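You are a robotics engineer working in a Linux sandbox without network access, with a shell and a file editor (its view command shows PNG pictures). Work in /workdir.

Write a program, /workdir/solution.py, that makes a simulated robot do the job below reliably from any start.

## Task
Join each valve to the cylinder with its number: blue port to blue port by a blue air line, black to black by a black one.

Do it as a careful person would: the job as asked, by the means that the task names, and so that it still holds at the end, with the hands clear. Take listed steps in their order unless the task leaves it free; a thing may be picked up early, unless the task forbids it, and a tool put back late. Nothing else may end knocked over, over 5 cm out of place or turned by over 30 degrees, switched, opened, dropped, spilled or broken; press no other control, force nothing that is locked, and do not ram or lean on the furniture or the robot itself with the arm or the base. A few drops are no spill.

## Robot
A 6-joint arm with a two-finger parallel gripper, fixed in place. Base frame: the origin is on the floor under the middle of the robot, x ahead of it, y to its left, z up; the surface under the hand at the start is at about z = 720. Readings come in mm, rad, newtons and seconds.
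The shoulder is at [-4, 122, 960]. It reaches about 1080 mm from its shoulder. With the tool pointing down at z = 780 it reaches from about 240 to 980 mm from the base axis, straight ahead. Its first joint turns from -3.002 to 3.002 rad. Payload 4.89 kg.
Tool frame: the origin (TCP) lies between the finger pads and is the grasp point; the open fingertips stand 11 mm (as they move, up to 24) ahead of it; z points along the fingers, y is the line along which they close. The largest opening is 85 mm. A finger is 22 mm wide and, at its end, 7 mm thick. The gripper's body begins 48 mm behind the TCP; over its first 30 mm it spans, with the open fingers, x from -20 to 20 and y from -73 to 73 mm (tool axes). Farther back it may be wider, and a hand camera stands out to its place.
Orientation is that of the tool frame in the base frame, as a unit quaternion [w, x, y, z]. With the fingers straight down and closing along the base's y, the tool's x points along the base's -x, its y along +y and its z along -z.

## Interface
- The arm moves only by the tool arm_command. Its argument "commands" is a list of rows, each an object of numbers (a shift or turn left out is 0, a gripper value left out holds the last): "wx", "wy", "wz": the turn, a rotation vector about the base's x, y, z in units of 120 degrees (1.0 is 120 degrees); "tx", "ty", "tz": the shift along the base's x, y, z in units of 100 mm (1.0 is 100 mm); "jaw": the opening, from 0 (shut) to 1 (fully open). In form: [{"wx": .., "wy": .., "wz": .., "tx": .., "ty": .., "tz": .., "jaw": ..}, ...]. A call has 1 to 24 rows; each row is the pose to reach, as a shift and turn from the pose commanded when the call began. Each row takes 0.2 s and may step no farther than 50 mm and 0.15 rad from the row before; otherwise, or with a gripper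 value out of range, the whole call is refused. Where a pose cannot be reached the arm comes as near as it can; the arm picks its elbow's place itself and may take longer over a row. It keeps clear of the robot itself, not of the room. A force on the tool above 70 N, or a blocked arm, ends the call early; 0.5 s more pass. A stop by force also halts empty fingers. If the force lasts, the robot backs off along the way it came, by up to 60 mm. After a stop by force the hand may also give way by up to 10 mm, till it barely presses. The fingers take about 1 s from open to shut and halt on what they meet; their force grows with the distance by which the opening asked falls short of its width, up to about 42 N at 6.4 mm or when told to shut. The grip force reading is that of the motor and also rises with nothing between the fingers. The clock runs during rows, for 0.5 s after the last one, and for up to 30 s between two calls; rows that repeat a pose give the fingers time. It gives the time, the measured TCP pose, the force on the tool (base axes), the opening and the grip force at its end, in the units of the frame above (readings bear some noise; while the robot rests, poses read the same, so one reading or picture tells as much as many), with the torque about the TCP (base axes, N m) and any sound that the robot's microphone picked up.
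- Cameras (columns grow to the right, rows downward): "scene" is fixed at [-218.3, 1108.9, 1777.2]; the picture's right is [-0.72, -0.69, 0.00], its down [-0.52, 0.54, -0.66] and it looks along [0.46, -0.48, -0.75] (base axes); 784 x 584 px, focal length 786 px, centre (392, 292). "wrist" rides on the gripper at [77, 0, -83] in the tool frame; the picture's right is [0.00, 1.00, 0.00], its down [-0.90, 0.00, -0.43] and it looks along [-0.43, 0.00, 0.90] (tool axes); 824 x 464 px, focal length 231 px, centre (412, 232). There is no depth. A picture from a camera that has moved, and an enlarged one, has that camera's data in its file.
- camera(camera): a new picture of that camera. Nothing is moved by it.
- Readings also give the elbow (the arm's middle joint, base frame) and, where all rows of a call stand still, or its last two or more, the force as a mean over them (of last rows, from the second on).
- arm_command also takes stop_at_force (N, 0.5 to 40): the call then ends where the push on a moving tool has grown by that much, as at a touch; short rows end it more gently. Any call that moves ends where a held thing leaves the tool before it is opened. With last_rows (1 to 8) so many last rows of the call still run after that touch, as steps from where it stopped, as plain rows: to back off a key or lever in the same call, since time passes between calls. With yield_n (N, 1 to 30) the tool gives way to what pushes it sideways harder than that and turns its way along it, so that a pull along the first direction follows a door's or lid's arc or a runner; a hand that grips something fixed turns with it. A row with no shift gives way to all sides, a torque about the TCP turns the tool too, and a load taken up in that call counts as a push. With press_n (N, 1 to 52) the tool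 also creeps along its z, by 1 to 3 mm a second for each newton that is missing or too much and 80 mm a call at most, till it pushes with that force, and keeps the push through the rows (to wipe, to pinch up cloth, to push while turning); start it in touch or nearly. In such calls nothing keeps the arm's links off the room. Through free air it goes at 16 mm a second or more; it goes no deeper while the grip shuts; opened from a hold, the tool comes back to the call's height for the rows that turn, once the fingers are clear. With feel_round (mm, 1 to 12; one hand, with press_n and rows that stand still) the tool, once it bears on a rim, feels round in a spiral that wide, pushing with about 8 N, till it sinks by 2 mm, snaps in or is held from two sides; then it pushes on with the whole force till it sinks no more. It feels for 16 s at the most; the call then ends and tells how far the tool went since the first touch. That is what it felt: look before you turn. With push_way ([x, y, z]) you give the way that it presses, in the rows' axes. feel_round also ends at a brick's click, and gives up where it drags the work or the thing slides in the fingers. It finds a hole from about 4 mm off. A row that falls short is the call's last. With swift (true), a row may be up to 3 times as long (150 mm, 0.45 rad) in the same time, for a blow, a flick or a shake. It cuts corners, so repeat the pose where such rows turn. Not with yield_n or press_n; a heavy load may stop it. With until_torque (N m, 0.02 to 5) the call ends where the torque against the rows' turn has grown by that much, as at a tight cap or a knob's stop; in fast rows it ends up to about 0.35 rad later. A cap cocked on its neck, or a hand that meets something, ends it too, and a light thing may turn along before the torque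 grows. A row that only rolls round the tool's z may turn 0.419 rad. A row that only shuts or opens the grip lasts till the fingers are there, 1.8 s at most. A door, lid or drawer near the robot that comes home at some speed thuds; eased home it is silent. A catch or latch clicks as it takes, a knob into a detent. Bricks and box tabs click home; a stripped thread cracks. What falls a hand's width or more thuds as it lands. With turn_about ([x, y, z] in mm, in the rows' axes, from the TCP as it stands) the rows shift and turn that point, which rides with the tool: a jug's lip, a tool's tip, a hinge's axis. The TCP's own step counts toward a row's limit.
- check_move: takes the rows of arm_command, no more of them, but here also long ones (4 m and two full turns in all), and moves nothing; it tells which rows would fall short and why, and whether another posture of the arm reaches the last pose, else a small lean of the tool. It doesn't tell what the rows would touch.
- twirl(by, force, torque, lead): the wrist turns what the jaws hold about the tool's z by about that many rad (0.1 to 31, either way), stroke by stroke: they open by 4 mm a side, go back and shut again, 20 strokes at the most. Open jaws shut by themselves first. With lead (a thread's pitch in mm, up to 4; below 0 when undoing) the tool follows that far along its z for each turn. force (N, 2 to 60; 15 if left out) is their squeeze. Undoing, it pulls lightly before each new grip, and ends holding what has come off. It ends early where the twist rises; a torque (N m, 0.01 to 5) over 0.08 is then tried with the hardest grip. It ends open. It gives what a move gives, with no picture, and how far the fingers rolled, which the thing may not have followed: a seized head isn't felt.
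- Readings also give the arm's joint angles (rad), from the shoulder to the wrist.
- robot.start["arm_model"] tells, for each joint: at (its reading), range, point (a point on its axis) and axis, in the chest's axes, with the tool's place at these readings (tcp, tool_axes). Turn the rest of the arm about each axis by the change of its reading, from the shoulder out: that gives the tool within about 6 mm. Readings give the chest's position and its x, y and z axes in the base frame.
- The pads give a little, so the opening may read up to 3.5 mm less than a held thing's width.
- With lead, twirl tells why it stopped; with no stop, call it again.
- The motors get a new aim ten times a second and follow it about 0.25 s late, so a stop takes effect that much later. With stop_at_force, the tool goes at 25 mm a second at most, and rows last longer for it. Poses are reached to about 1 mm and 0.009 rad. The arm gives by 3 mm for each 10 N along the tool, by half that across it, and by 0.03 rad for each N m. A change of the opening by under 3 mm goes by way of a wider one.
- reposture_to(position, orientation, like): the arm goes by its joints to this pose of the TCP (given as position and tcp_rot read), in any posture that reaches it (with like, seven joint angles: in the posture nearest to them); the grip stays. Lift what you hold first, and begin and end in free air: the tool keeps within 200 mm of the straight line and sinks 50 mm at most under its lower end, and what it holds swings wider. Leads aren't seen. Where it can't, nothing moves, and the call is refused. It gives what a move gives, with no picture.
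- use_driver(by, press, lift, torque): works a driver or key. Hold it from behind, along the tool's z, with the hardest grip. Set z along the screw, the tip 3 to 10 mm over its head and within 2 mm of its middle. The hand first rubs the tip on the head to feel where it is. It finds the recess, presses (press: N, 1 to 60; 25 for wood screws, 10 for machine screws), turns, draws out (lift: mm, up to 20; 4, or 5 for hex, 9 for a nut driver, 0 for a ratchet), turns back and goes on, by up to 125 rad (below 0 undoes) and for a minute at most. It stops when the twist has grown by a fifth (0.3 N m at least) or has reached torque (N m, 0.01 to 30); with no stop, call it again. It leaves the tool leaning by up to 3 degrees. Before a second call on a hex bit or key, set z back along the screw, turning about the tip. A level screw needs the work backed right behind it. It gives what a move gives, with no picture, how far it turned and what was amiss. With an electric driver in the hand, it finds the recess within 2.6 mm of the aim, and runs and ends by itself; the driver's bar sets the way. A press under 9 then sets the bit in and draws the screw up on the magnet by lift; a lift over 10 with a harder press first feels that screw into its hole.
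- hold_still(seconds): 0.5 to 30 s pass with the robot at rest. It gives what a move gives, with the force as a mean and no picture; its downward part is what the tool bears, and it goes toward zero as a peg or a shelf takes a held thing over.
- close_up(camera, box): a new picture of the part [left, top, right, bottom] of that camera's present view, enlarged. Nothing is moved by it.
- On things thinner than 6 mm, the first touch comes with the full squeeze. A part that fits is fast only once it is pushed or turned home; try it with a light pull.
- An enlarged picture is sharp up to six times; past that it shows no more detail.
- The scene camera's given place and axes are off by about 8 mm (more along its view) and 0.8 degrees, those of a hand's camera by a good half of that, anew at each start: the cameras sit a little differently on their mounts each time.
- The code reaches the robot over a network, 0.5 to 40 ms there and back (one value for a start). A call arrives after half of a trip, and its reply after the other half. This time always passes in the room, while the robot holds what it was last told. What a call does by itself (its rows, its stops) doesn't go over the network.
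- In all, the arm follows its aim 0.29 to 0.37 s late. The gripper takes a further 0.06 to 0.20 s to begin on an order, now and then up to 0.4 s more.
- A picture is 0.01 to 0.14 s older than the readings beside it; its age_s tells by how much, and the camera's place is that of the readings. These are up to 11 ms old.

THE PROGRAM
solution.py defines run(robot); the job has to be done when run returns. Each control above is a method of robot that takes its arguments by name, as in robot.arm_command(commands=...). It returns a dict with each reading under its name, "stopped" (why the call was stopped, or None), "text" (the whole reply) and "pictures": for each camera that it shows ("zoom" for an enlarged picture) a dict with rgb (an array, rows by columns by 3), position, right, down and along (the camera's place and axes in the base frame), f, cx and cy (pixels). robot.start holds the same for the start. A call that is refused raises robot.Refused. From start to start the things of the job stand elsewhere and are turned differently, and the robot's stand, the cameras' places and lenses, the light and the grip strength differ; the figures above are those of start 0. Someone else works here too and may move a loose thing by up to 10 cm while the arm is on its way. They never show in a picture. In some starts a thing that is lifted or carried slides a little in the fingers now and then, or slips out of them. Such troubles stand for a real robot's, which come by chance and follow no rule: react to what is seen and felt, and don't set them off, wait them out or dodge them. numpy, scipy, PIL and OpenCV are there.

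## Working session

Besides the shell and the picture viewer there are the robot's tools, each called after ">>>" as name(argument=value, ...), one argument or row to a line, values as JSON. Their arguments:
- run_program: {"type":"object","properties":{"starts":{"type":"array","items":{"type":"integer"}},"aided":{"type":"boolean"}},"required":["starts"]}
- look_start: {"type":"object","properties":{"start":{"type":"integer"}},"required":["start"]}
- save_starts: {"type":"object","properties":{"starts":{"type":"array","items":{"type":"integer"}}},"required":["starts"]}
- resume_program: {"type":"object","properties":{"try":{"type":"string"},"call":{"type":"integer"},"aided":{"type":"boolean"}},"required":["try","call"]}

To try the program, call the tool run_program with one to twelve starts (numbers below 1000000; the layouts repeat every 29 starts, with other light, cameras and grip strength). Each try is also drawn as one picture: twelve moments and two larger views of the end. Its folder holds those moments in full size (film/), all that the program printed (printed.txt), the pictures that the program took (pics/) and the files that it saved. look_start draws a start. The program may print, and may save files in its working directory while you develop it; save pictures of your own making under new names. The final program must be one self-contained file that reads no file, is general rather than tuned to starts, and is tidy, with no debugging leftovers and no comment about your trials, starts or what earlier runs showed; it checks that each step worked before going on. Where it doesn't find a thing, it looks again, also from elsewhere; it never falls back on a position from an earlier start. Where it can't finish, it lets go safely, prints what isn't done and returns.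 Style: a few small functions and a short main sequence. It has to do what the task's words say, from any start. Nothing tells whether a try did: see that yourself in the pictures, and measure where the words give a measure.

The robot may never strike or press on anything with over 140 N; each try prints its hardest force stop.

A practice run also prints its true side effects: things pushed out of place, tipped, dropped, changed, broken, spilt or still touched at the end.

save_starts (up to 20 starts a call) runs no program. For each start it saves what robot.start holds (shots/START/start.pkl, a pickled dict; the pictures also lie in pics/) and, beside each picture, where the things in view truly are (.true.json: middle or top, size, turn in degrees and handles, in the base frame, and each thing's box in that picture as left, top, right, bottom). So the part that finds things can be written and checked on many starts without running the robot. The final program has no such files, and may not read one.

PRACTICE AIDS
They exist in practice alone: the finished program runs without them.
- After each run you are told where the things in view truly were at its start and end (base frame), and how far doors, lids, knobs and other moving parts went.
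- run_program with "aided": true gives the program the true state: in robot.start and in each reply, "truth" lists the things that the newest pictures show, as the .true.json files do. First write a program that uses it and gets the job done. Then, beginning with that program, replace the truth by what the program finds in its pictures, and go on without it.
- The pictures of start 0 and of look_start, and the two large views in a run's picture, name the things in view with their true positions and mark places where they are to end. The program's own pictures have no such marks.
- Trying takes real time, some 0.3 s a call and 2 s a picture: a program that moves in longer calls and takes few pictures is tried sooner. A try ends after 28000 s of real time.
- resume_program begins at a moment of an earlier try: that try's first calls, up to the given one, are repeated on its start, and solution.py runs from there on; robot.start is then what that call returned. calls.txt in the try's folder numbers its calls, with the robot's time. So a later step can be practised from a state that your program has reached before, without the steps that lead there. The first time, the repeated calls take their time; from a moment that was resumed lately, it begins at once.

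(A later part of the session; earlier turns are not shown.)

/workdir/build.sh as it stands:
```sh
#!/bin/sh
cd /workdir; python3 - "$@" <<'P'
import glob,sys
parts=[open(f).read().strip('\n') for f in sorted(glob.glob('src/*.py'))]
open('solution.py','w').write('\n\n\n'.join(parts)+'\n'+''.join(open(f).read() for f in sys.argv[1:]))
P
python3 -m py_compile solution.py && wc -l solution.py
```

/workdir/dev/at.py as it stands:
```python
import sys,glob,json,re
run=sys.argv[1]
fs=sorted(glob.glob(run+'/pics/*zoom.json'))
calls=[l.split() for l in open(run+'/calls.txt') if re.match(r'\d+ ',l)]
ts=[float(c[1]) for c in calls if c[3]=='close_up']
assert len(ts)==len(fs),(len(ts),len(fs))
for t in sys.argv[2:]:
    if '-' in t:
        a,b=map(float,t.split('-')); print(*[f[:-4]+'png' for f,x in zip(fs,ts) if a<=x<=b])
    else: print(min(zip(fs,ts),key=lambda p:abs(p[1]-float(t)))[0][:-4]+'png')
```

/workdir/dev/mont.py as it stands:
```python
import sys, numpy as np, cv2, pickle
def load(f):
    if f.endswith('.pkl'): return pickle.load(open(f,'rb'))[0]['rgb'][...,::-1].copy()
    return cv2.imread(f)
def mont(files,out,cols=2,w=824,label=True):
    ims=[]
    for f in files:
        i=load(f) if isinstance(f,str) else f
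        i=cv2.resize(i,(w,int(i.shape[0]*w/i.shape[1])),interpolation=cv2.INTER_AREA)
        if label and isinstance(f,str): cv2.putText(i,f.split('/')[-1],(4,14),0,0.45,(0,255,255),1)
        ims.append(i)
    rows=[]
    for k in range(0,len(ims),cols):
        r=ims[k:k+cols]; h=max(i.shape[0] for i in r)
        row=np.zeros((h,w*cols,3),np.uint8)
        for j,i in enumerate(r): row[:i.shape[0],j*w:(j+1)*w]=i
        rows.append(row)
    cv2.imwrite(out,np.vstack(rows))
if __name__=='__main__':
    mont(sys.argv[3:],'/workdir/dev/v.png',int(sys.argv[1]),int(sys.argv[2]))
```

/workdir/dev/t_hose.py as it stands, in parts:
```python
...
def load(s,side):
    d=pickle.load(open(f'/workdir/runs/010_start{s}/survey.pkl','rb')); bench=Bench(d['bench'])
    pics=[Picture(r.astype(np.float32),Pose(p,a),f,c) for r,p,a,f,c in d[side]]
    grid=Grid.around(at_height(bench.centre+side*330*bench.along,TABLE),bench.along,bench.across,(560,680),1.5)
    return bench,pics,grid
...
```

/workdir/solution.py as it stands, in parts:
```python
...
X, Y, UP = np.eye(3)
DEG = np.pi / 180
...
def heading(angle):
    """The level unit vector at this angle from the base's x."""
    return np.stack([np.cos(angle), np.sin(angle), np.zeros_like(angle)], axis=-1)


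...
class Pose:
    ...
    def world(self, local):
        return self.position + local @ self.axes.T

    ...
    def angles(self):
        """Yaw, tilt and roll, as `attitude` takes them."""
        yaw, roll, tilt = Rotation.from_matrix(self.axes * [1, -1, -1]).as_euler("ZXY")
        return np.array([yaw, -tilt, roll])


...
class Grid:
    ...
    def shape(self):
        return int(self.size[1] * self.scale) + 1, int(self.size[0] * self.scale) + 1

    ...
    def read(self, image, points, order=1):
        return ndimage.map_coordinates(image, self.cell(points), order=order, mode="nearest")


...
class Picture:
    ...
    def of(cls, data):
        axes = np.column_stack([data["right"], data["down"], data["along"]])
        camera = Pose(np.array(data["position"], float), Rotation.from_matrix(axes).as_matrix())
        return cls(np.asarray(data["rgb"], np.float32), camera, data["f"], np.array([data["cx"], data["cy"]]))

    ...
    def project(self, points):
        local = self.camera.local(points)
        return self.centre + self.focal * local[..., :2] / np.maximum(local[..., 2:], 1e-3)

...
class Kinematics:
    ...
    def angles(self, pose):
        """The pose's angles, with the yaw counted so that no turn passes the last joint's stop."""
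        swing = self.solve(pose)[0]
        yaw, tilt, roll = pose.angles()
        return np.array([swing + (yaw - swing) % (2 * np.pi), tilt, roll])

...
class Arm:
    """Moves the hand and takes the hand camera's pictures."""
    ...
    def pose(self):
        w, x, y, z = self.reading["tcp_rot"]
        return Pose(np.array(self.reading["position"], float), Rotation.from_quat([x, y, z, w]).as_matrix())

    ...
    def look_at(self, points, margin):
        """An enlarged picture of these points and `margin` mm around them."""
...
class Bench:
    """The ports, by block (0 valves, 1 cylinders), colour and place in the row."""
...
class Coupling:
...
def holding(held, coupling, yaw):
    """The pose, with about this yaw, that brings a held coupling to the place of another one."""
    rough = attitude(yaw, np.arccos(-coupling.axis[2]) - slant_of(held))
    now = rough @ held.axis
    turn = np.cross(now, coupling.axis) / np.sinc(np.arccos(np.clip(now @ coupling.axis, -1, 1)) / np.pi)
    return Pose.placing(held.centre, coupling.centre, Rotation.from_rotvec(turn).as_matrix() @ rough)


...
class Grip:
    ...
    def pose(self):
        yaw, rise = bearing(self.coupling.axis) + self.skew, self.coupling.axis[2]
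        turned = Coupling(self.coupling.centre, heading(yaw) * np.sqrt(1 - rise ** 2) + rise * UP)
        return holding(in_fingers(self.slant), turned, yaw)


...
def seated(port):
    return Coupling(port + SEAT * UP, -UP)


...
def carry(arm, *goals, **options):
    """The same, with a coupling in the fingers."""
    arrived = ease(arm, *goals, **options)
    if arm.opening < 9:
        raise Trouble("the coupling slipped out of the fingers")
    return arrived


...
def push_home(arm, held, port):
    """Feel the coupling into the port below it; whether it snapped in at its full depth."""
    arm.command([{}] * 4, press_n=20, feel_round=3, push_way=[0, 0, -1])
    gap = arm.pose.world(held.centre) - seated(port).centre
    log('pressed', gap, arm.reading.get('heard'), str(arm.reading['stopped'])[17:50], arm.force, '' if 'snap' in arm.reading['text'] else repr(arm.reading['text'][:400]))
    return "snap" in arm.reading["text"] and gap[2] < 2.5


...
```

View /workdir/dev/v.png

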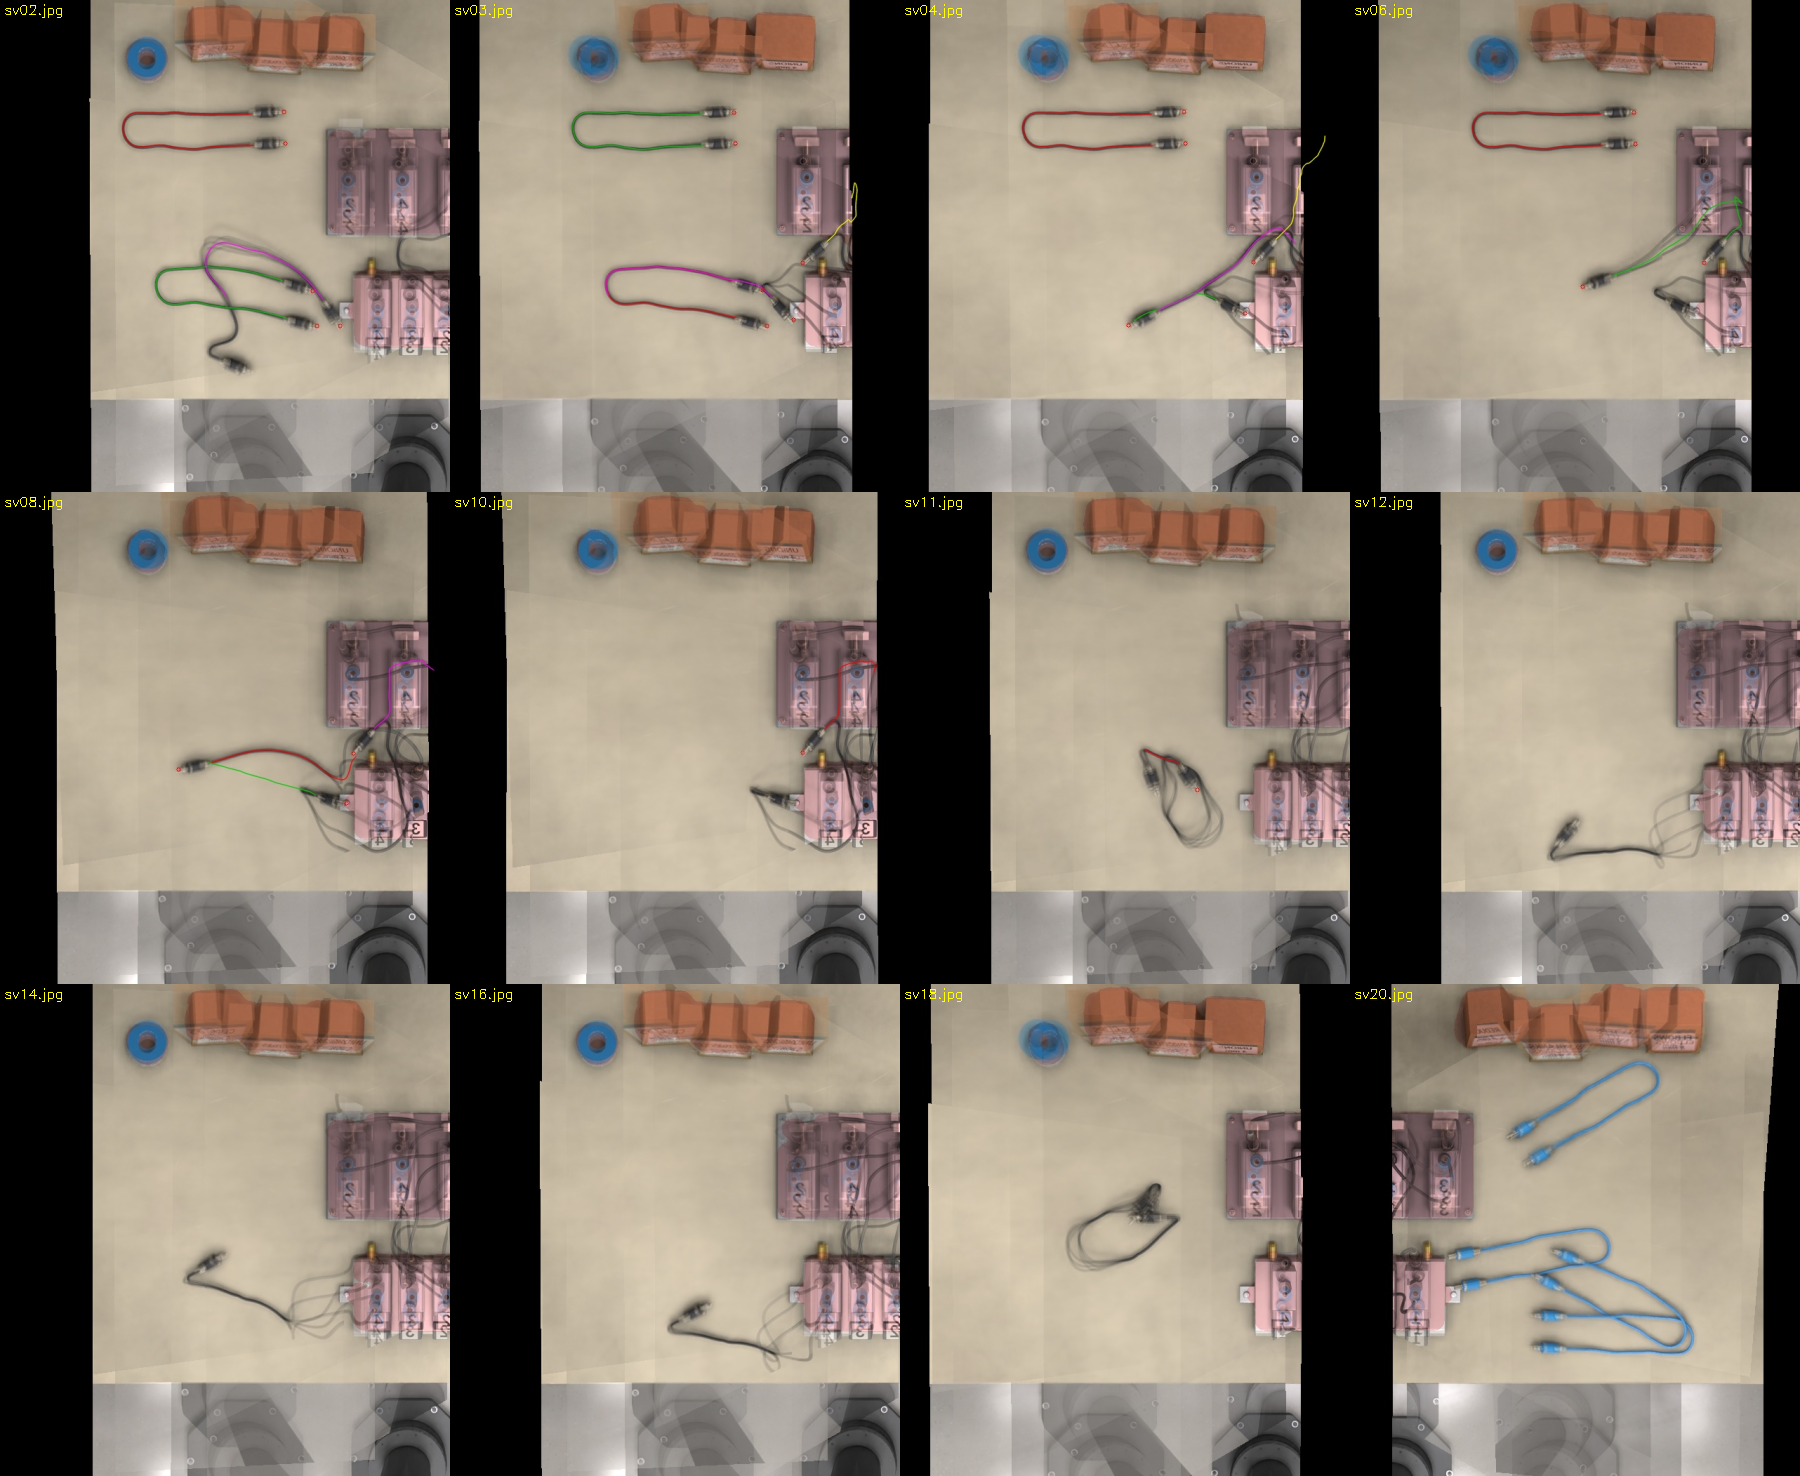

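```bash
cd /workdir && for s in 7 9; do echo == $s; grep -v "hover\|grip \|scene\|rest" runs/015_start$s/log.txt | cut -c1-130 | sed 's/it sank and bears again, or is h//; s/"time_s.*//; s/stopped in row [0-9]*: the force on the tool changed by as much as was asked; the command[a-z ]*//' | awk '{if($2=="hold"){h=h" "$3"/"; split($0,a,"]"); split(a[2],b," "); h=h b[1]} else if($2=="plug"){p=$0} else if($2=="pressed"){print p,"|",h,"|",$0; h="";p=""} else {if(p!=""){print p,h;p="";h=""}; print}}'; done; awk '$2>240 && $2<262' runs/015_start15/calls.txt | cut -c1-200
```

```text
== 7
37 survey 0 5s black (0.51,0.51 0.81/0.61 b0.0) (0.39,0.44 0.67/0.47 b0.0) (0.46,0.46 0.80/0.60 b0.0) (0.46,0.45 0.80/0.60 b0.0)
37 first [0.4, 0.8, 1.8, 2.0, 5.2, 5.8, 3.2, 2.2]
37 take 32 0 24.00 True 0.00
79 plug (0, 1, 3) -85 [ 0.7 -0.7 -0. ] |  0.49/31.30 0.50/31.87 | 104 pressed [ 0.1 -0.6 -0.5] snap   [-0.8 -0.4 10.1] 
124 survey 1 5s black (0.43,0.45 0.72/0.52 b0.0) (0.46,0.45 0.80/0.60 b0.0) (0.45,0.46 0.79/0.59 b0.0) (0.45,- 0.73/0.00 b0.0)
124 second [  46.  -232.3] 298.78 True
124 take 48 0 24.00 True 1.51
155 plug (1, 1, 2) 25 [0. 0. 0.] |  0.42/49.66 0.43/48.82 | 173 pressed [ 0.5  0.8 -0.2] snap   [-0.6  0.  10.2] 
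185 first [2.1, 1.9, 4.5, 5.4, 1.6, 2.9]
185 take 32 0 24.00 True 0.00
224 plug (0, 1, 2) -5 [ 0.7 -0.7 -0. ] |  0.43/31.21 0.50/34.12 | 258 pressed [ 1.3  0.6 -2.4] snap   [-0.1 -0.6  7.3] 
280 survey 2 4s black (0.46,0.46 0.78/0.58 b0.0) (0.36,0.38 0.62/0.42 b0.0) (0.44,- 0.71/0.00 b0.0)
280 second [  37.9 -222.1] 245.33 True
280 take 40 0 24.00 True 0.38
306 plug (1, 1, 0) 75 [0. 0. 0.] |  0.41/39.16 0.42/38.36 | 321 pressed [-0.3  0.1 -1.9] snap   [-0.6 -0.2 10.3] 
332 first [3.8, 5.0, 2.5, 3.5]
332 take 32 0 24.00 True 0.00
375 plug (0, 1, 1) -5 [ 0.7 -0.7 -0. ] |  0.45/44.29 0.52/46.72 | 396 pressed [ 0.2 -0.2  0.6] snap   [-0.2 -0.2  7.9] 
419 survey 3 3s black (0.46,0.46 0.80/0.60 b0.0) (0.41,- 0.76/0.00 b0.0)
419 second [  79.4 -293.9] 272.49 True
419 take 32 0 24.00 True 0.00
450 plug (1, 1, 3) -65 [0. 0. 0.] |  0.45/31.43 0.41/41.26 | 475 pressed [-3.2  1.1  4.8] None   [-1.1 -0.2  8.1] 
480 plug (1, 1, 3) -85 [0.7 0.7 0. ] |  0.42/34.84 0.43/33.85 | 495 pressed [-0.2 -0.7  0.8] snap   [-1.1 -1.6  6.8] 
505 first [4.0, 4.9]
505 take 40 0 24.00 True 0.59
546 plug (0, 1, 0) -15 [ 0.7 -0.7 -0. ] |  0.43/39.56 0.43/40.02 | 569 pressed [ 1.  -0.3 -1.8] snap   [-0.2 -0.6 10.3] 
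591 survey 4 2s black (0.42,- 0.76/0.00 b0.0)
591 second [  53.2 -324.8] 258.92 True
591 take 32 0 24.00 True 0.00
620 plug (1, 1, 1) 105 [0. 0. 0.] |  0.49/31.66 0.38/35.56 | 638 pressed [ 0.1 -0.1  1.4] snap   [-0.3  0.2  8.2] 
658 survey 5 6s blue (0.44,0.44 0.87/0.67 b0.0) (0.45,0.44 0.86/0.66 b0.0) (0.42,0.44 0.85/0.65 b0.0) (0.44,0.43 0.83/0.63 b0.0)
658 first [2.6, 2.6, 7.0, 6.8, 1.6, 4.0, 0.8, 0.8]
658 take 32 0 24.00 True 0.00
702 plug (0, 0, 0) 95 [-0.8  0.6 -0. ] |  0.51/33.45 0.49/38.30 | 727 pressed [ 0.3  0.3 -1.3] snap   [-0.5  0.1  9.2] 
750 survey 6 5s blue (0.45,0.46 0.87/0.67 b0.0) (0.44,0.46 0.86/0.66 b0.0) (0.45,0.47 0.87/0.67 b0.0) (0.42,- 0.80/0.00 b0.0)
750 second [130.7 241.4] 308.72 True
750 take 32 0 24.00 True 0.00
782 plug (1, 0, 1) -125 [0. 0. 0.] |  0.48/32.10 0.49/32.83 | 805 pressed [-0.4 -0.7  3.3] None   [-1.   0.5  9.7] 
809 plug (1, 0, 1) 45 [0.7 0.7 0. ] 
815 stopped [ 0.  -0.3 -3.7] [692.6 570
815 TROUBLE the line is caught
869 survey 7 5s blue (0.52,0.51 0.88/0.68 b0.0) (0.52,0.51 0.88/0.68 b0.0) (0.46,0.46 0.87/0.67 b0.0) (0.46,- 0.73/0.00 b0.0)
869 second [128.5 237.2] 304.35 True
869 take 32 0 24.00 True 0.00
900 plug (1, 0, 1) -125 [0. 0. 0.] |  0.55/32.62 0.52/32.98 0.44/36.18 | 920 pressed [-0.4  0.9  4. ] None   [ 0.1  0.7 10.7] 
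924 plug (1, 0, 1) 45 [0.7 0.7 0. ] |  0.50/36.37 0.36/43.05 | 942 pressed [ 0.  -0.2  4.5] None   [ 0.1 -0.1 10.1] 
947 plug (1, 0, 1) 105 [-0.7  0.7  0. ] |  0.52/40.92 0.54/40.25 | 963 pressed [ 0.5 -1.   3.1] None   [ 1.  -0.   9.4] 
968 plug (1, 0, 1) 105 [ 0.7 -0.7  0. ] |  0.52/40.88 0.50/39.70 | 983 pressed [ 0.4 -0.4  3.8] None   [-1.  -0.7  7.7] 
987 plug (1, 0, 1) 105 [-0.7 -0.7  0. ] |  0.51/39.52 0.52/38.69 | 1005 pressed [ 1.2 -1.   3.4] None   [-0.4 -0.5  9.7] 
1009 TROUBLE the coupling does not go into its port
1060 survey 8 6s blue (0.41,0.39 0.85/0.65 b0.0) (0.40,0.39 0.84/0.64 b0.0) (0.40,0.39 0.81/0.61 b0.0) (0.37,- 0.64/0.00 b0.0)
1060 second [131.1 231.8] 299.23 False
1112 plug (0, 0, 0) 85 [-0.7  0.7 -0. ] |  0.51/33.00 0.47/31.79 0.51/33.72 | 1138 pressed [-0.7  0.9 -0.6] snap   [-0.6  0.1  8.3] 
1157 survey 9 6s blue (0.43,0.44 0.88/0.68 b0.0) (0.44,0.44 0.87/0.67 b0.0) (0.44,0.42 0.85/0.65 b0.0) (0.44,- 0.60/0.00 b0.0)
1157 second [ 97.4 234.2] 300.24 True
1157 take 32 0 24.00 True 0.00
1187 plug (1, 0, 1) 95 [0. 0. 0.] |  0.42/29.28 0.50/29.12 | 1206 pressed [ 0.  -0.3  0.8] snap   [-0.8 -0.5  7.2] 
1216 first [2.6, 2.6, 6.5, 6.9, 1.1, 3.6]
1216 take 32 0 24.00 True 0.00
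1232 stopped stopped in row 8: the held thing left the tool; the commanded pose is now the measured one [ 0.1 -1.   0.3] [352.4 66
1232 TROUBLE the coupling slipped out of the fingers
1251 survey 10 4s blue (0.50,0.50 0.84/0.64 b0.0) (0.50,0.51 0.83/0.63 b0.0) (0.46,0.43 0.82/0.62 b0.0)
1251 first [2.6, 2.6, 6.9, 6.5, 11.1, 3.4]
1251 take 32 0 24.00 True 0.00
1292 plug (0, 0, 1) 5 [-0.6  0.8 -0. ] |  0.48/32.93 0.52/32.96 | 1314 pressed [ 0.4  0.5 -2.2] snap   [-0.3 -0.1  9.2] 
1336 survey 11 4s blue (0.50,0.51 0.84/0.64 b0.0) (0.45,0.42 0.84/0.64 b0.0) (0.42,- 0.76/0.00 b0.0)
1336 second [ 40.6 247.7] 276.52 True
1336 take 40 -15 24.00 True 42.37
1351 stopped [-0.3  0.6  1.4] [385.6 66
1353 TROUBLE the fingers missed the coupling
1380 survey 12 4s blue (0.42,0.44 0.85/0.65 b0.0) (0.43,0.43 0.84/0.64 b0.0) (0.41,- 0.80/0.00 b0.0)
1380 second [ 37.6 243.3] 272.92 True
1380 take 40 0 17 True 38.07
1395 stopped [ 0.4 -0.7  0.7] [392.7 66
1397 TROUBLE the fingers missed the coupling
1423 survey 13 4s blue (0.45,0.45 0.88/0.68 b0.0) (0.43,0.46 0.85/0.65 b0.0) (0.43,- 0.81/0.00 b0.0)
1423 second [ 37.5 242.7] 272.36 False
1470 plug (0, 0, 1) 15 [-0.8  0.6 -0. ] |  0.45/33.81 0.49/34.32 | 1491 pressed [ 0.2 -0.   0.8] snap   [-0.7 -0.4  6.7] 
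1513 survey 14 4s blue (0.45,0.45 0.86/0.66 b0.0) (0.45,0.44 0.85/0.65 b0.0) (0.42,- 0.77/0.00 b0.0)
1513 second [113.5 211.4] 233.68 True
1513 take 40 0 24.00 True 0.38
1539 plug (1, 0, 3) -65 [0. 0. 0.] |  0.54/40.14 0.48/39.92 | 1556 pressed [-0.3 -0.2 -2.3] snap   [-1.1 -1.1  9.6] 
1567 first [6.4, 6.7, 10.7, 0.7]
1567 take 32 0 24.00 True 0.00
1609 plug (0, 0, 2) 5 [-0.7  0.7 -0. ] |  0.49/34.24 0.53/35.51 | 1644 pressed [ 1.2  1.1 -0.3] snap   [ 0.4 -0.9  7.1] 
1665 survey 15 3s blue (0.45,0.47 0.88/0.68 b0.0) (0.38,- 0.85/0.00 b0.0)
1665 second [ 87.8 294.2] 272.56 True
1665 take 32 0 24.00 True 0.00
1696 plug (1, 0, 0) 65 [0. 0. 0.] |  0.49/31.80 0.48/35.41 | 1718 pressed [-0.3  0.8  0.5] snap   [-0.9 -0.8  7.8] 
1729 first [6.4, 6.6]
1729 take 32 15 24.00 True 1.34
1773 plug (0, 0, 3) 5 [-0.7  0.7 -0. ] |  0.48/32.34 0.49/34.86 | 1796 pressed [ 0.4  0.9 -2.6] snap   [-0.7 -0.3  9.8] 
1818 survey 16 2s blue (0.41,- 0.82/0.00 b0.0)
1818 second [ 71.8 325.3] 261.03 True
1818 take 32 0 24.00 True 0.00
1847 plug (1, 0, 2) -95 [0. 0. 0.] |  0.49/32.07 0.44/31.15 | 1864 pressed [-0.9 -0.   1. ] snap   [-1.1 -0.7  7.3] 
== 9
40 survey 0 6s black (0.44,0.43 0.63/0.43 b0.0) (0.44,0.44 0.68/0.47 b0.1) (0.42,0.43 0.74/0.54 b0.0) (0.42,0.43 0.79/0.57 b3.8)
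40 first [1.7, 1.5, 6.6, 6.3, 1.2, 1.2, 17.7, 17.7]
40 take 32 0 24.00 True 0.00
85 plug (0, 1, 3) -85 [ 0.7 -0.7 -0. ] |  0.46/31.37 0.52/32.66 | 108 pressed [ 0.3 -0.   0.7] snap   [ 0.6 -0.8  7. ] 
129 survey 1 6s black (0.42,0.43 0.65/0.44 b0.5) (0.42,0.43 0.61/0.41 b0.0) (0.42,0.41 0.78/0.55 b3.5) (0.41,- 0.70/0.00 b0.0)
129 second [  44.4 -239.4] 305.93 True
129 take 40 0 24.00 True 0.38
161 plug (1, 1, 2) 115 [0. 0. 0.] |  0.47/40.41 0.46/40.08 | 184 pressed [-4.3  1.4  0.4] snap   [-0.  -0.6  7.6] 
195 first [9.3, 9.2, 1.7, 2.3, 18.1, 18.1]
195 take 32 0 24.00 True 0.00
241 plug (0, 1, 2) -5 [ 0.7 -0.7 -0. ] |  0.43/33.12 0.49/34.60 | 276 pressed [ 1.7 -0.6  2.5] None  [-0.5  0.5  6.6] 
281 plug (0, 1, 2) -15 [-0.7 -0.7  0. ] |  0.44/32.71 0.44/31.66 | 296 pressed [ 0.4 -0.   0.9] snap   [-0.4  0.3  6.4] 
318 survey 2 5s black (0.43,0.41 0.67/0.41 b1.0) (0.42,0.40 0.78/0.51 b2.1) (0.41,- 0.56/0.00 b0.0)
318 second [  51.3 -217.8] 240.05 True
318 take 40 0 24.00 True 0.38
346 plug (1, 1, 0) 85 [0. 0. 0.] |  0.45/39.37 0.39/37.85 | 361 pressed [ 0.2 -0.1  1.3] snap   [-1.4 -0.1  7.3] 
372 first [12.8, 13.1, 18.8, 18.8]
372 take 40 0 24.00 True 0.38
419 plug (0, 1, 1) -15 [ 0.7 -0.7 -0. ] |  0.44/40.15 0.46/40.36 | 452 pressed [-1.5 -1.1  0.7] snap   [0.  0.2 8.3] 
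476 survey 3 3s black (0.41,0.40 0.82/0.62 b2.0) (0.40,- 0.65/0.00 b0.0)
476 second [  49.4 -312.2] 290.55 True
476 take 32 0 24.00 True 0.00
508 plug (1, 1, 3) 155 [0. 0. 0.] |  0.43/40.60 0.46/44.49 | 546 pressed [-20.6 -29.1   3. ] None  [1.8 0.3 7.5] 'time_s: 546.2\nposition: [443.8, 647.6, 791.6]\ntcp_rot: [0.074, 0.909, 0.149
551 plug (1, 1, 3) -65 [0.7 0.7 0. ] |  0.40/45.51 0.46/44.97 | 570 pressed [0.3 0.3 0.8] snap   [-0.7 -0.4  7. ] 
581 first [3.4, 3.4]
581 take 32 0 24.00 True 0.00
595 stopped stopped in row 6: the held thing left the tool; the commanded pose is now the measured one [-0.3  1.5  0. ] [617.4 434
595 TROUBLE the coupling slipped out of the fingers
617 survey 4 3s black (0.43,0.45 0.80/0.60 b0.0)
617 first [3.4, 13.6]
617 take 32 0 24.00 True 0.00
661 plug (0, 1, 0) -15 [ 0.6 -0.8 -0. ] |  0.41/32.97 0.42/35.76 | 683 pressed [0.5 0.3 0.8] snap   [-0.8 -0.3  6.5] 
706 survey 5 2s black (0.42,- 0.75/0.00 b0.0)
706 second [  76.8 -328.7] 263.21 True
706 take 32 0 24.00 True 0.00
734 plug (1, 1, 1) 155 [0. 0. 0.] |  0.44/31.87 0.45/31.75 | 759 pressed [ 0.3 -1.1  1. ] snap   [-0.2 -0.3  7.4] 
783 survey 6 6s blue (0.48,0.51 0.81/0.55 b0.3) (0.46,0.47 0.85/0.65 b0.0) (0.46,0.48 0.83/0.57 b0.7) (0.43,0.40 0.84/0.64 b2.0)
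783 first [4.0, 10.5, 0.4, 0.4, 9.7, 9.7, 18.5, 18.9]
783 take 32 0 24.00 True 0.00
826 plug (0, 0, 0) 95 [-0.8  0.6 -0. ] |  0.50/31.96 0.54/33.84 | 849 pressed [ 0.7 -0.2  1.3] snap   [-0.1 -0.1  7.1] 
870 survey 7 6s blue (0.53,0.49 0.82/0.56 b1.3) (0.49,0.48 0.84/0.58 b0.7) (0.44,0.41 0.84/0.64 b2.0) (0.41,- 0.82/0.00 b0.0)
870 second [137.5 234.6] 302.68 True
870 take 32 0 24.00 True 0.00
902 plug (1, 0, 1) 95 [0. 0. 0.] |  0.44/34.07 0.33/33.93 | 920 pressed [-0.1 -0.2  0.9] snap   [-0.9 -0.5  6.2] 
931 first [10.9, 4.4, 10.0, 10.0, 18.2, 19.3]
931 take 32 0 24.00 True 0.00
971 plug (0, 0, 1) 5 [-0.7  0.7 -0. ] |  0.51/37.76 0.51/39.12 | 992 pressed [-0.3 -0.5  1. ] snap   [-0.1 -1.6  7. ] 
1015 survey 8 4s blue (0.48,0.47 0.87/0.67 b0.0) (0.42,0.44 0.85/0.65 b0.0) (0.38,- 0.76/0.00 b0.0)
1015 second [ 91.6 277.2] 299.33 True
1015 take 32 0 24.00 True 0.00
1041 plug (1, 0, 3) -65 [0. 0. 0.] |  0.52/31.69 0.50/31.48 | 1057 pressed [ 0.4 -0.1  0.8] snap   [ 0.  -0.8  7.3] 
1068 first [4.0, 4.0, 2.0, 2.0]
1068 take 32 0 24.00 True 0.00
1086 stopped stopped in row 6: the held thing left the tool; the commanded pose is now the measured one [ 0.1 -0.5  0.6] [246.2 69
1086 TROUBLE the coupling slipped out of the fingers
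1108 survey 9 4s blue (0.53,0.54 0.89/0.69 b0.0) (0.45,0.45 0.87/0.67 b0.0)
1108 first [4.0, 4.0, 12.0, 2.0]
1108 take 32 0 24.00 True 0.00
1149 plug (0, 0, 2) 5 [-0.6  0.8 -0. ] |  0.50/34.65 0.49/34.95 | 1171 pressed [-0.  -0.6  1. ] snap   [-0.7 -0.2  6.9] 
1193 survey 10 3s blue (0.53,0.54 0.87/0.67 b0.0) (0.40,- 0.74/0.00 b0.0)
1193 second [ 51.  293.1] 275.72 True
1193 take 32 0 24.00 True 0.00
1224 plug (1, 0, 0) 65 [0. 0. 0.] |  0.47/32.15 0.48/32.17 | 1246 pressed [0.2 0.2 1.3] snap   [-0.9 -0.6  7.6] 
1257 first [3.8, 3.8]
1257 take 32 0 24.00 True 0.00
1300 plug (0, 0, 3) 5 [-0.7  0.7 -0. ] |  0.48/32.32 0.50/33.83 | 1323 pressed [0.4 0.  0.9] snap   [-0.6 -0.7  7.3] 
1346 survey 11 2s blue (0.38,- 0.81/0.00 b0.0)
1346 second [ 70.1 329. ] 264.86 True
1346 take 32 0 24.00 True 0.00
1374 plug (1, 0, 2) -95 [0. 0. 0.] |  0.50/31.17 0.46/32.57 | 1399 pressed [2.  0.2 6.2] None   [-0.7  0.1  8.4] 
1403 plug (1, 0, 2) -45 [0.7 0.7 0. ]  0.44/34.31
1411 stopped [-1.1  0.9 -0.1] [462.8 61
1413 plug (1, 0, 2) 125 [-0.7  0.7  0. ] 
1418 stopped [-2.2 -0.9 -2.4] [433.  62
1418 TROUBLE the line is caught
1466 survey 12 2s blue (0.59,- 0.53/0.00 b0.0)
1466 second [  9.8 112.8] 103.14 False
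1512 plug (0, 0, 3) 5 [-0.6  0.8 -0. ] |  0.54/31.94 0.49/34.02 0.52/34.50 | 1548 pressed [ 0.9 -0.1  3.3] None  [-0.4  0.3  6.7] 
1553 plug (0, 0, 3) -5 [-0.7 -0.7  0. ] |  0.55/35.57 0.52/33.72 | 1568 pressed [0.4 0.3 1. ] snap   [-0.6 -0.8  7. ] 
1591 survey 13 2s blue (0.44,- 0.66/0.00 b0.0)
1591 second [ 81.9 246.3] 181.32 True
1591 take 40 0 24.00 True 0.38
1619 plug (1, 0, 2) -105 [0. 0. 0.] |  0.54/41.13 0.53/41.23 | 1641 pressed [ 1.4 -1.5  8. ] None   [ 0.2 -0.7  8.5] 
1645 plug (1, 0, 2) -45 [0.7 0.7 0. ]  0.49/42.37
1653 stopped [-0.8  0.  -1.3] [460.8 61
1654 plug (1, 0, 2) -45 [-0.7  0.7  0. ] |  0.51/44.00 0.51/41.97 | 1671 pressed [-0.8 -0.1  6.2] None   [-1.2  0.5  9.5] 
1676 plug (1, 0, 2) -105 [ 0.7 -0.7  0. ] |  0.51/41.80 0.47/40.51 | 1699 pressed [ 1.1 -2.6  6.9] None   [0.4 0.6 8.8] 
1704 plug (1, 0, 2) 125 [-0.7 -0.7  0. ]  0.52/47.82 0.45/50.34
1718 stopped [-0.4 -1.2  2.2] [478.3 58
1722 TROUBLE the coupling does not go into its port
1769 survey 14 2s blue (0.42,- 0.61/0.00 b0.0)
1769 second [ 59.9 218.2] 157.82 True
1769 take 32 0 24.00 True 0.00
1797 plug (1, 0, 2) -95 [0. 0. 0.] |  0.49/44.34 0.49/31.92 0.48/33.49 | 1820 pressed [-0.2 -0.8  5.5] None   [0.9 0.9 8.9] 
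1825 plug (1, 0, 2) -45 [0.7 0.7 0. ]  0.47/35.29
1833 stopped [-0.2  0.9  3.2] [461.9 61
1834 plug (1, 0, 2) -105 [-0.7  0.7  0. ] |  0.47/35.62 0.50/39.03 | 1858 pressed [1.1 1.3 6.4] None   [ 0.1 -0.3  8.4] 
1863 plug (1, 0, 2) 125 [ 0.7 -0.7  0. ] |  0.49/40.20 0.53/40.43 | 1882 pressed [ 1.8 -0.   6.1] None   [ 0.7 -0.7  9.9] 
1887 plug (1, 0, 2) 125 [-0.7 -0.7  0. ] |  0.58/40.95 0.54/40.78 | 1904 pressed [2.1 0.  5. ] None   [ 0.7 -0.2  9.3] 
1908 TROUBLE the coupling does not go into its port
1952 survey 15 2s blue (0.43,- 0.52/0.00 b0.0)
1952 second [ 62.3 218.4] 157.35 True
1952 take 40 0 24.00 True 0.38
1979 plug (1, 0, 2) -105 [0. 0. 0.] |  0.49/35.21 0.53/39.76 0.51/41.01 | 2000 pressed [-0.5  0.1  5.8] None   [-0.3  0.3  7.6] 
2005 plug (1, 0, 2) -45 [0.7 0.7 0. ]  0.46/40.66
2013 stopped [ 0.3 -0.3  1.5] [454.  60
2016 plug (1, 0, 2) -105 [-0.7  0.7  0. ] |  0.52/40.20 0.55/40.60 | 2038 pressed [0.8 2.2 7.1] None   [ 0.1 -0.   9.2] 
2042 plug (1, 0, 2) 125 [ 0.7 -0.7  0. ] |  0.50/39.80 0.57/39.05 | 2061 pressed [0.8 0.  1.6] snap   [ 0.7 -0.8  7. ] 
89 243.7 s arm_command
90 243.7 s close_up
91 249.8 s arm_command
92 249.8 s close_up
93 250.9 s arm_command
94 256.5 s arm_command
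95 258.1 s arm_command
96 261.2 s arm_command
```

```bash
cd /workdir && python3 dev/mont.py 3 600 $(python3 dev/at.py runs/015_start9 1392 1634 1664 1875) $(python3 dev/at.py runs/015_start7 797 913 956 1198) $(python3 dev/at.py runs/015_start15 250 294 466 648)
```

```text
(no output)
```

View /workdir/dev/v.png

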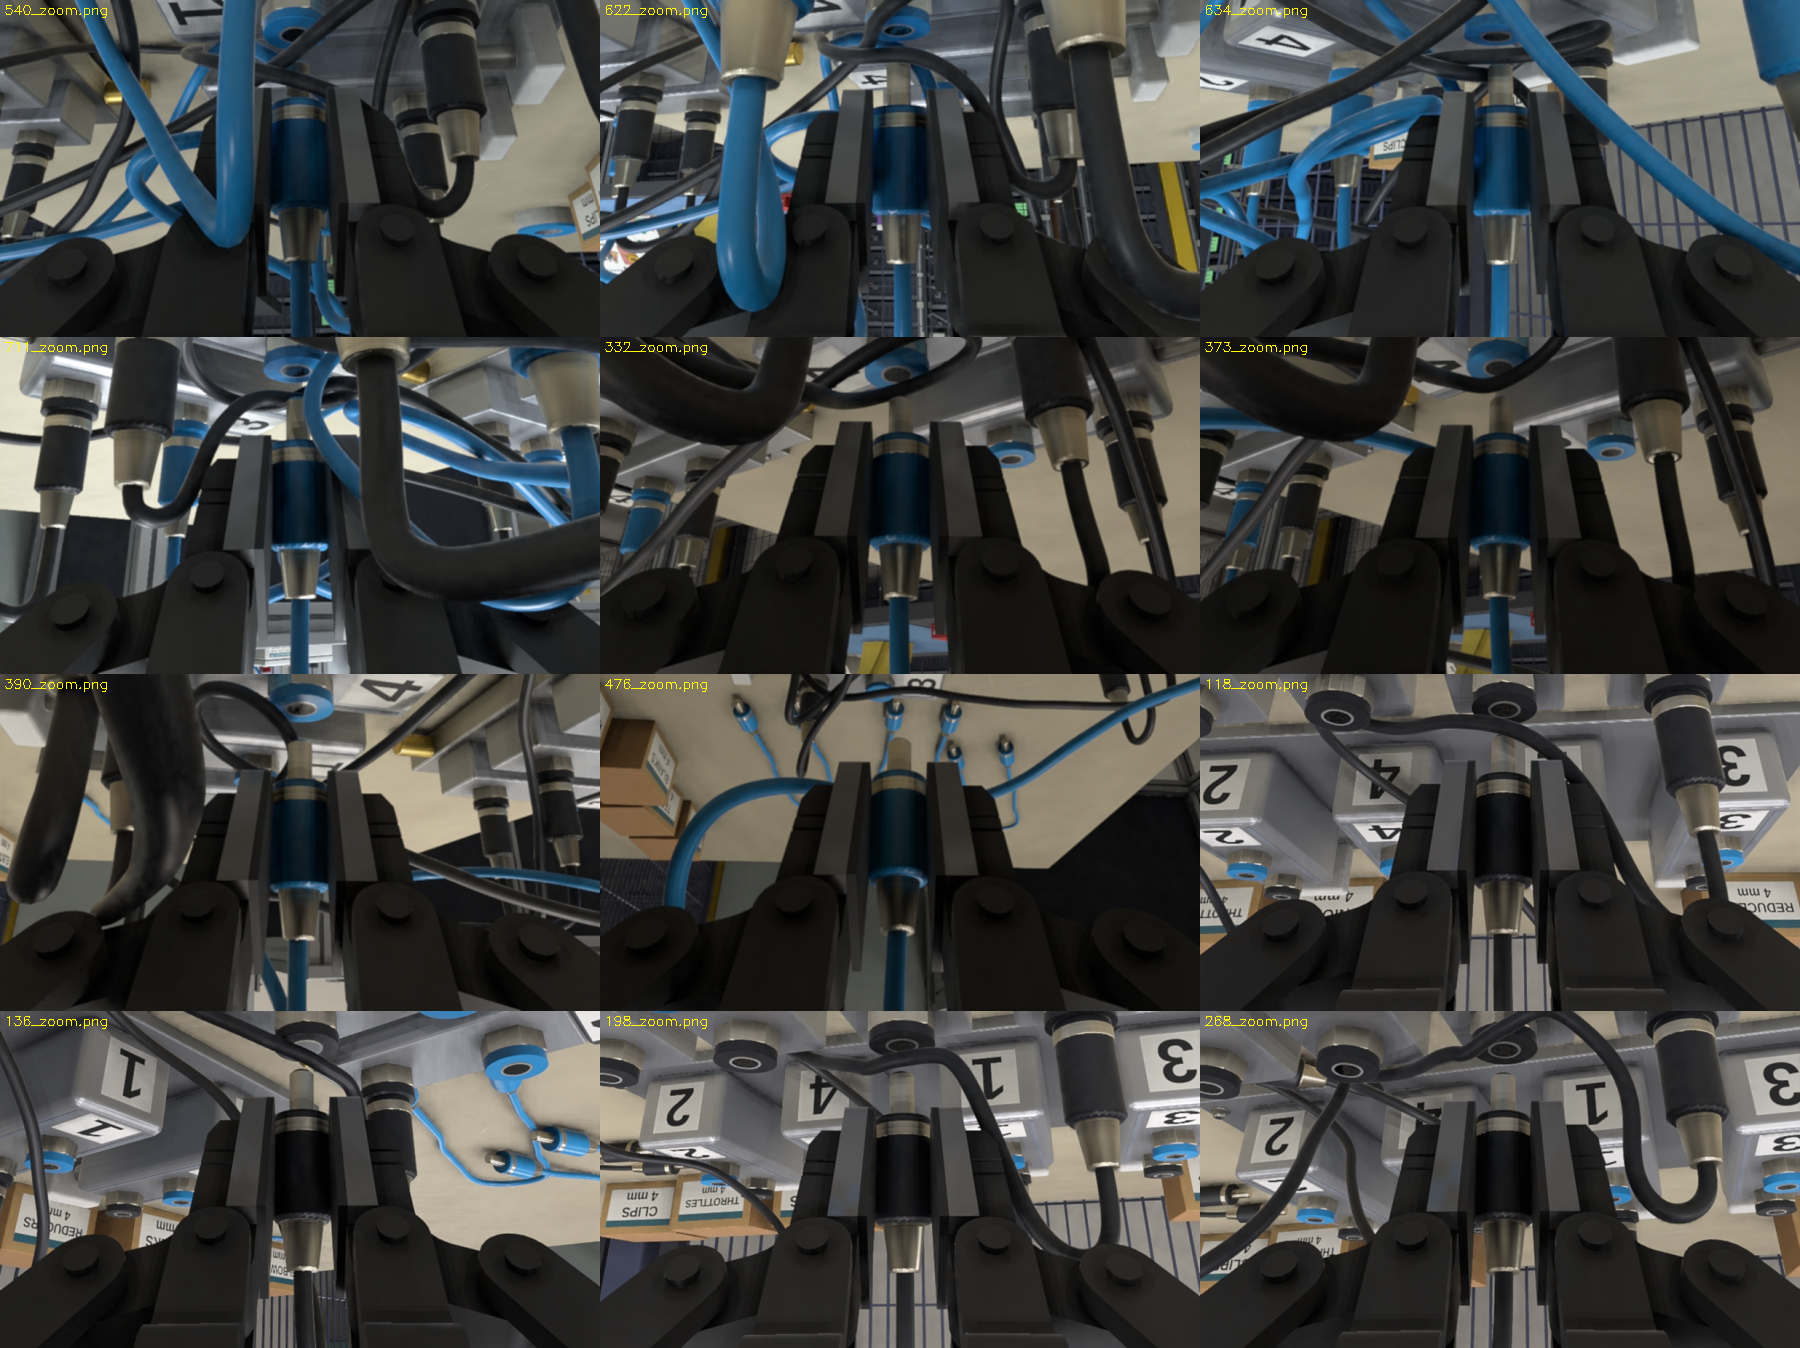

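```bash
cd /workdir && cat > dev/mkres.py <<'E'
"""usage: mkres.py RUN BODYFILE  -> solution.py = src + hooks + resume harness"""
import sys,pickle,base64,subprocess,numpy as np
run,body=sys.argv[1:3]; s=int(run.split('start')[-1])
st=pickle.load(open(f'/workdir/shots/{s}/start.pkl','rb'))
st={k:v for k,v in st.items() if k!='truth'}
for p in st['pictures'].values(): p['rgb']=np.zeros(np.shape(p['rgb']),np.uint8)
import zlib
blob=base64.b64encode(zlib.compress(pickle.dumps((st,pickle.load(open(f'/workdir/runs/{run}/bench.pkl','rb'))))))
open('/workdir/dev/_res.py','w').write(f'''
import base64,zlib
def resumed(robot):
    st,(ports,partner,err,table)=pickle.loads(zlib.decompress(base64.b64decode({blob!r})))
    now=robot.start; robot.start=st
    arm=Arm(robot); arm.reading=now; arm.camera_error,arm.table=err,table
    return arm,Bench(ports,partner)
def snap(arm,name,point,margin=30):
    cv2.imwrite(name+'.jpg',arm.look_at(point,margin).rgb[...,::-1])
def scene(arm,bench,name):
    c=Picture.of(arm.robot.start['pictures']['scene']).project(bench.centre+UP*40)
    z=arm.robot.close_up(camera='scene',box=[int(max(0,c[0]-170)),int(max(0,c[1]-127)),int(min(784,c[0]+170)),int(min(584,c[1]+127))])
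    cv2.imwrite(name+'.jpg',z['pictures']['zoom']['rgb'][...,::-1])
'''+open(body).read())
subprocess.run(['/workdir/build.sh','dev/hooks.py','dev/_res.py'])
E
cat > dev/e1.py <<'E'
def run(robot):
    arm,bench=resumed(robot); key=(0,1,2); bench.plugged={(0,1,3),(1,1,2)}; port=bench.ports[key]
    held=Coupling(np.array([-8.4,.3,20.8]),np.array([np.sin(33*DEG),0,np.cos(33*DEG)])); lean=arm.pose.angles()[0]
    at=lambda offset: holding(held, seated(port + offset), lean)
    snap(arm,'a0',port)
    carry(arm,at(14.5*UP),step=4,limit=25); snap(arm,'a1',port)
    ways=heading(lean+np.arange(15)*np.pi/6)
    ok=carry(arm,*[at(14.5*UP+w*min(14,5+4*k)) for k,w in enumerate(ways)]); print(ok,arm.force); snap(arm,'a2',port)
    ok=carry(arm,at(14.5*UP)); print(ok,arm.force); snap(arm,'a3',port)
    print(push_home(arm,held,port),arm.pose.world(held.centre)-seated(port).centre); snap(arm,'a4',port)
E
python3 dev/mkres.py 015_start15 dev/e1.py
```

```text
1493 solution.py
```

>>> resume_program(
  try="015_start15",
  call=94,
)

```text
start 15: the program ran to its end; ended at 267 s after 9 calls; force stops 0; side effects: black hose a is still touched; picture: runs/016_start15/film.png
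truly, at the start (base frame, mm): air line middle [200.0, 642.0, 723.0]; hose coupling middle [249.0, 531.0, 727.0], turned 74.0 degrees; hose coupling middle [286.0, 557.0, 727.0], turned -147.0 degrees; air line middle [64.0, 673.0, 724.0]; hose coupling middle [173.0, 613.0, 727.0], turned -111.0 degrees; hose coupling middle [180.0, 658.0, 727.0], turned -114.0 degrees; air line middle [35.0, 645.0, 724.0]; hose coupling middle [107.0, 548.0, 727.0], turned -136.0 degrees; hose coupling middle [138.0, 580.0, 727.0], turned -6.0 degrees; air line middle [300.0, 850.0, 723.0]; hose coupling middle [306.0, 729.0, 727.0], turned 15.0 degrees; hose coupling middle [350.0, 740.0, 727.0], turned -167.0 degrees; air line middle [601.0, 181.0, 725.0]; hose coupling middle [482.0, 174.0, 727.0], turned 82.0 degrees; hose coupling middle [485.0, 216.0, 727.0], turned 75.0 degrees; air line middle [698.0, 306.0, 723.0]
truly, at the end (base frame, mm): air line middle [200.0, 642.0, 723.0]; hose coupling middle [249.0, 531.0, 727.0], turned 74.0 degrees; hose coupling middle [286.0, 557.0, 727.0], turned -147.0 degrees; air line middle [64.0, 673.0, 724.0]; hose coupling middle [173.0, 613.0, 727.0], turned -111.0 degrees; hose coupling middle [180.0, 658.0, 727.0], turned -114.0 degrees; air line middle [35.0, 645.0, 724.0]; hose coupling middle [107.0, 548.0, 727.0], turned -136.0 degrees; hose coupling middle [138.0, 580.0, 727.0], turned -6.0 degrees; air line middle [300.0, 850.0, 723.0]; hose coupling middle [306.0, 729.0, 727.0], turned 15.0 degrees; hose coupling middle [350.0, 740.0, 727.0], turned -167.0 degrees; air line middle [470.0, 423.0, 780.0]; hose coupling middle [343.0, 459.0, 777.0], turned 47.0 degrees; hose coupling middle [545.0, 266.0, 727.0], turned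 7.0 degrees; air line middle [396.0, 495.0, 781.0]
[ WARN:0@210.360] global loadsave.cpp:1063 imwrite_ Unsupported depth image for selected encoder is fallbacked to CV_8U.
True [ 0.5 -0.2  0.1]
True [0.5 0.  0.4]
False [0.1 0.5 3.5]
```

```bash
cd /workdir && r=runs/016_start15; python3 dev/mont.py 3 600 $r/a?.jpg; cat $r/log.txt | cut -c1-900
```

```text
267 pressed [0.1 0.5 3.5] None  it sank and bears again, or is h [-0.4 -0.8  7. ] "time_s: 267.2\nposition: [329.7, 447.9, 789.9]\ntcp_rot: [0.283, -0.327, 0.896, 0.105]\ncontact_force: [0.7, 0.0, -0.3]\nmean force: [-0.4, -0.77, 6.98]\nmoment: [0.01, 0.0, 0.03]\ngripper_width: 13.4\ngrasp_force: 42.0\njoint angles: [0.794, 0.569, 0.0, 2.423, 3.602, 1.623, 0.08]\nelbow: [214.4, 167.6, 1318.2]\njoints allow a turn about the tool's z of: [2.967, -3.142]\nthe tool went since the first touch: "
```

View /workdir/dev/v.png

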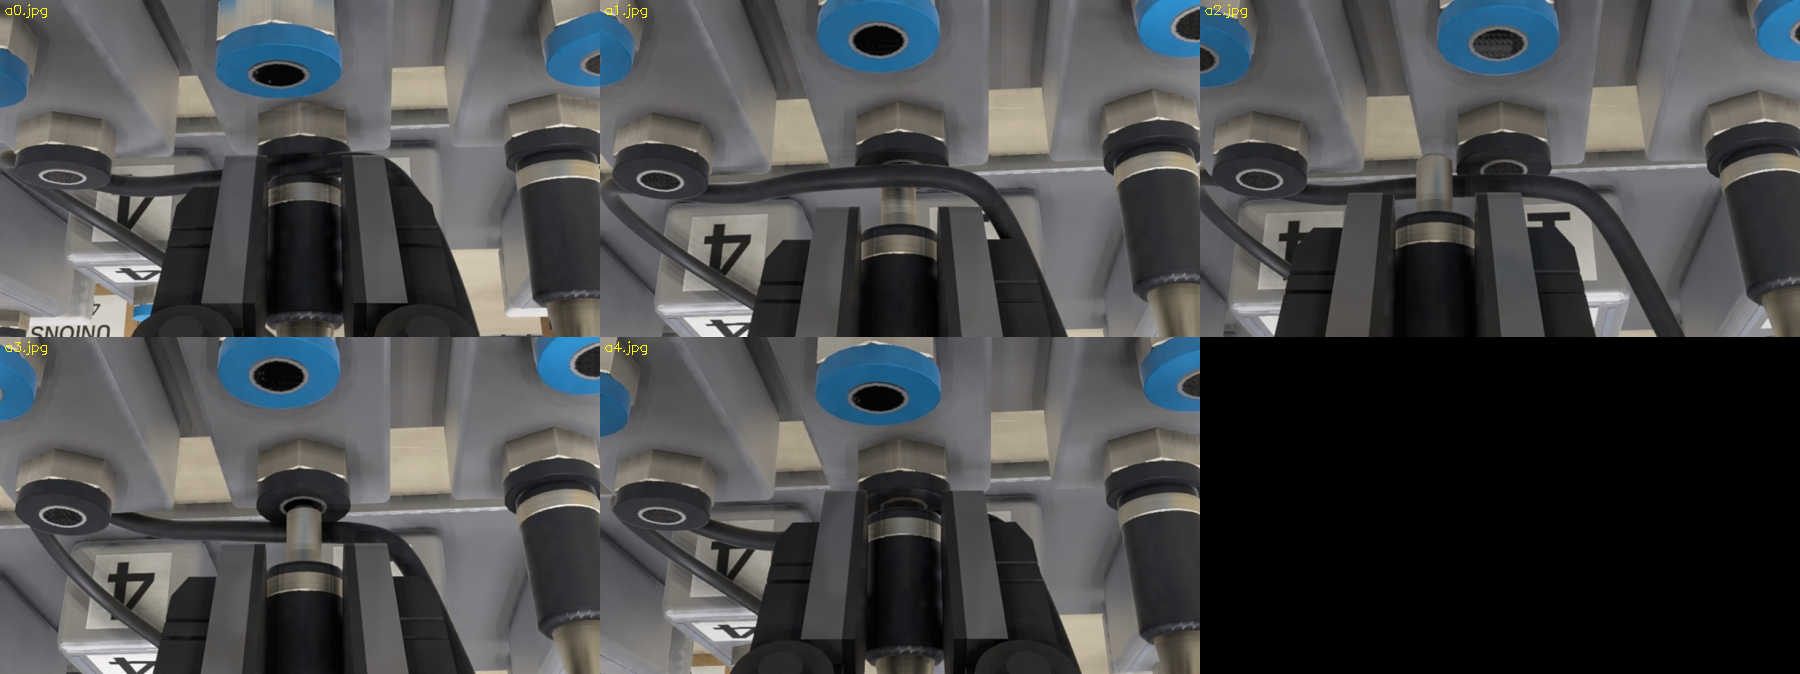

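```bash
cd /workdir && cat > dev/e1.py <<'E'
def run(robot):
    arm,bench=resumed(robot); key=(0,1,2); bench.plugged={(0,1,3),(1,1,2)}; port=bench.ports[key]
    held=Coupling(np.array([-8.4,.3,20.8]),np.array([np.sin(33*DEG),0,np.cos(33*DEG)])); lean=arm.pose.angles()[0]
    at=lambda offset: holding(held, seated(port + offset), lean)
    carry(arm,at(14*UP),step=4,limit=25)
    w=heading(lean)
    for k,R in enumerate((14,22,32)):
        ok=carry(arm,at(14*UP),at(14*UP+12*w),at(10*UP+14*w),at(10*UP+R*w),step=5); print(ok,arm.force,arm.pose.position-at(0*UP).position); snap(arm,f'a{k}0',port)
        ok=carry(arm,at(10*UP+14*w),at(14*UP+12*w),at(14*UP),step=5); print(ok,arm.force,arm.pose.position-at(0*UP).position); snap(arm,f'a{k}1',port)
        ok=carry(arm,at(40*UP),step=5); snap(arm,f'a{k}2',port)
    carry(arm,at(17*UP))
    print(push_home(arm,held,port),arm.pose.world(held.centre)-seated(port).centre)
E
sed -i 's/rgb\[...,::-1\])$/rgb[...,::-1].astype(np.uint8))/' dev/mkres.py; python3 dev/mkres.py 015_start15 dev/e1.py
```

```text
1495 solution.py
```

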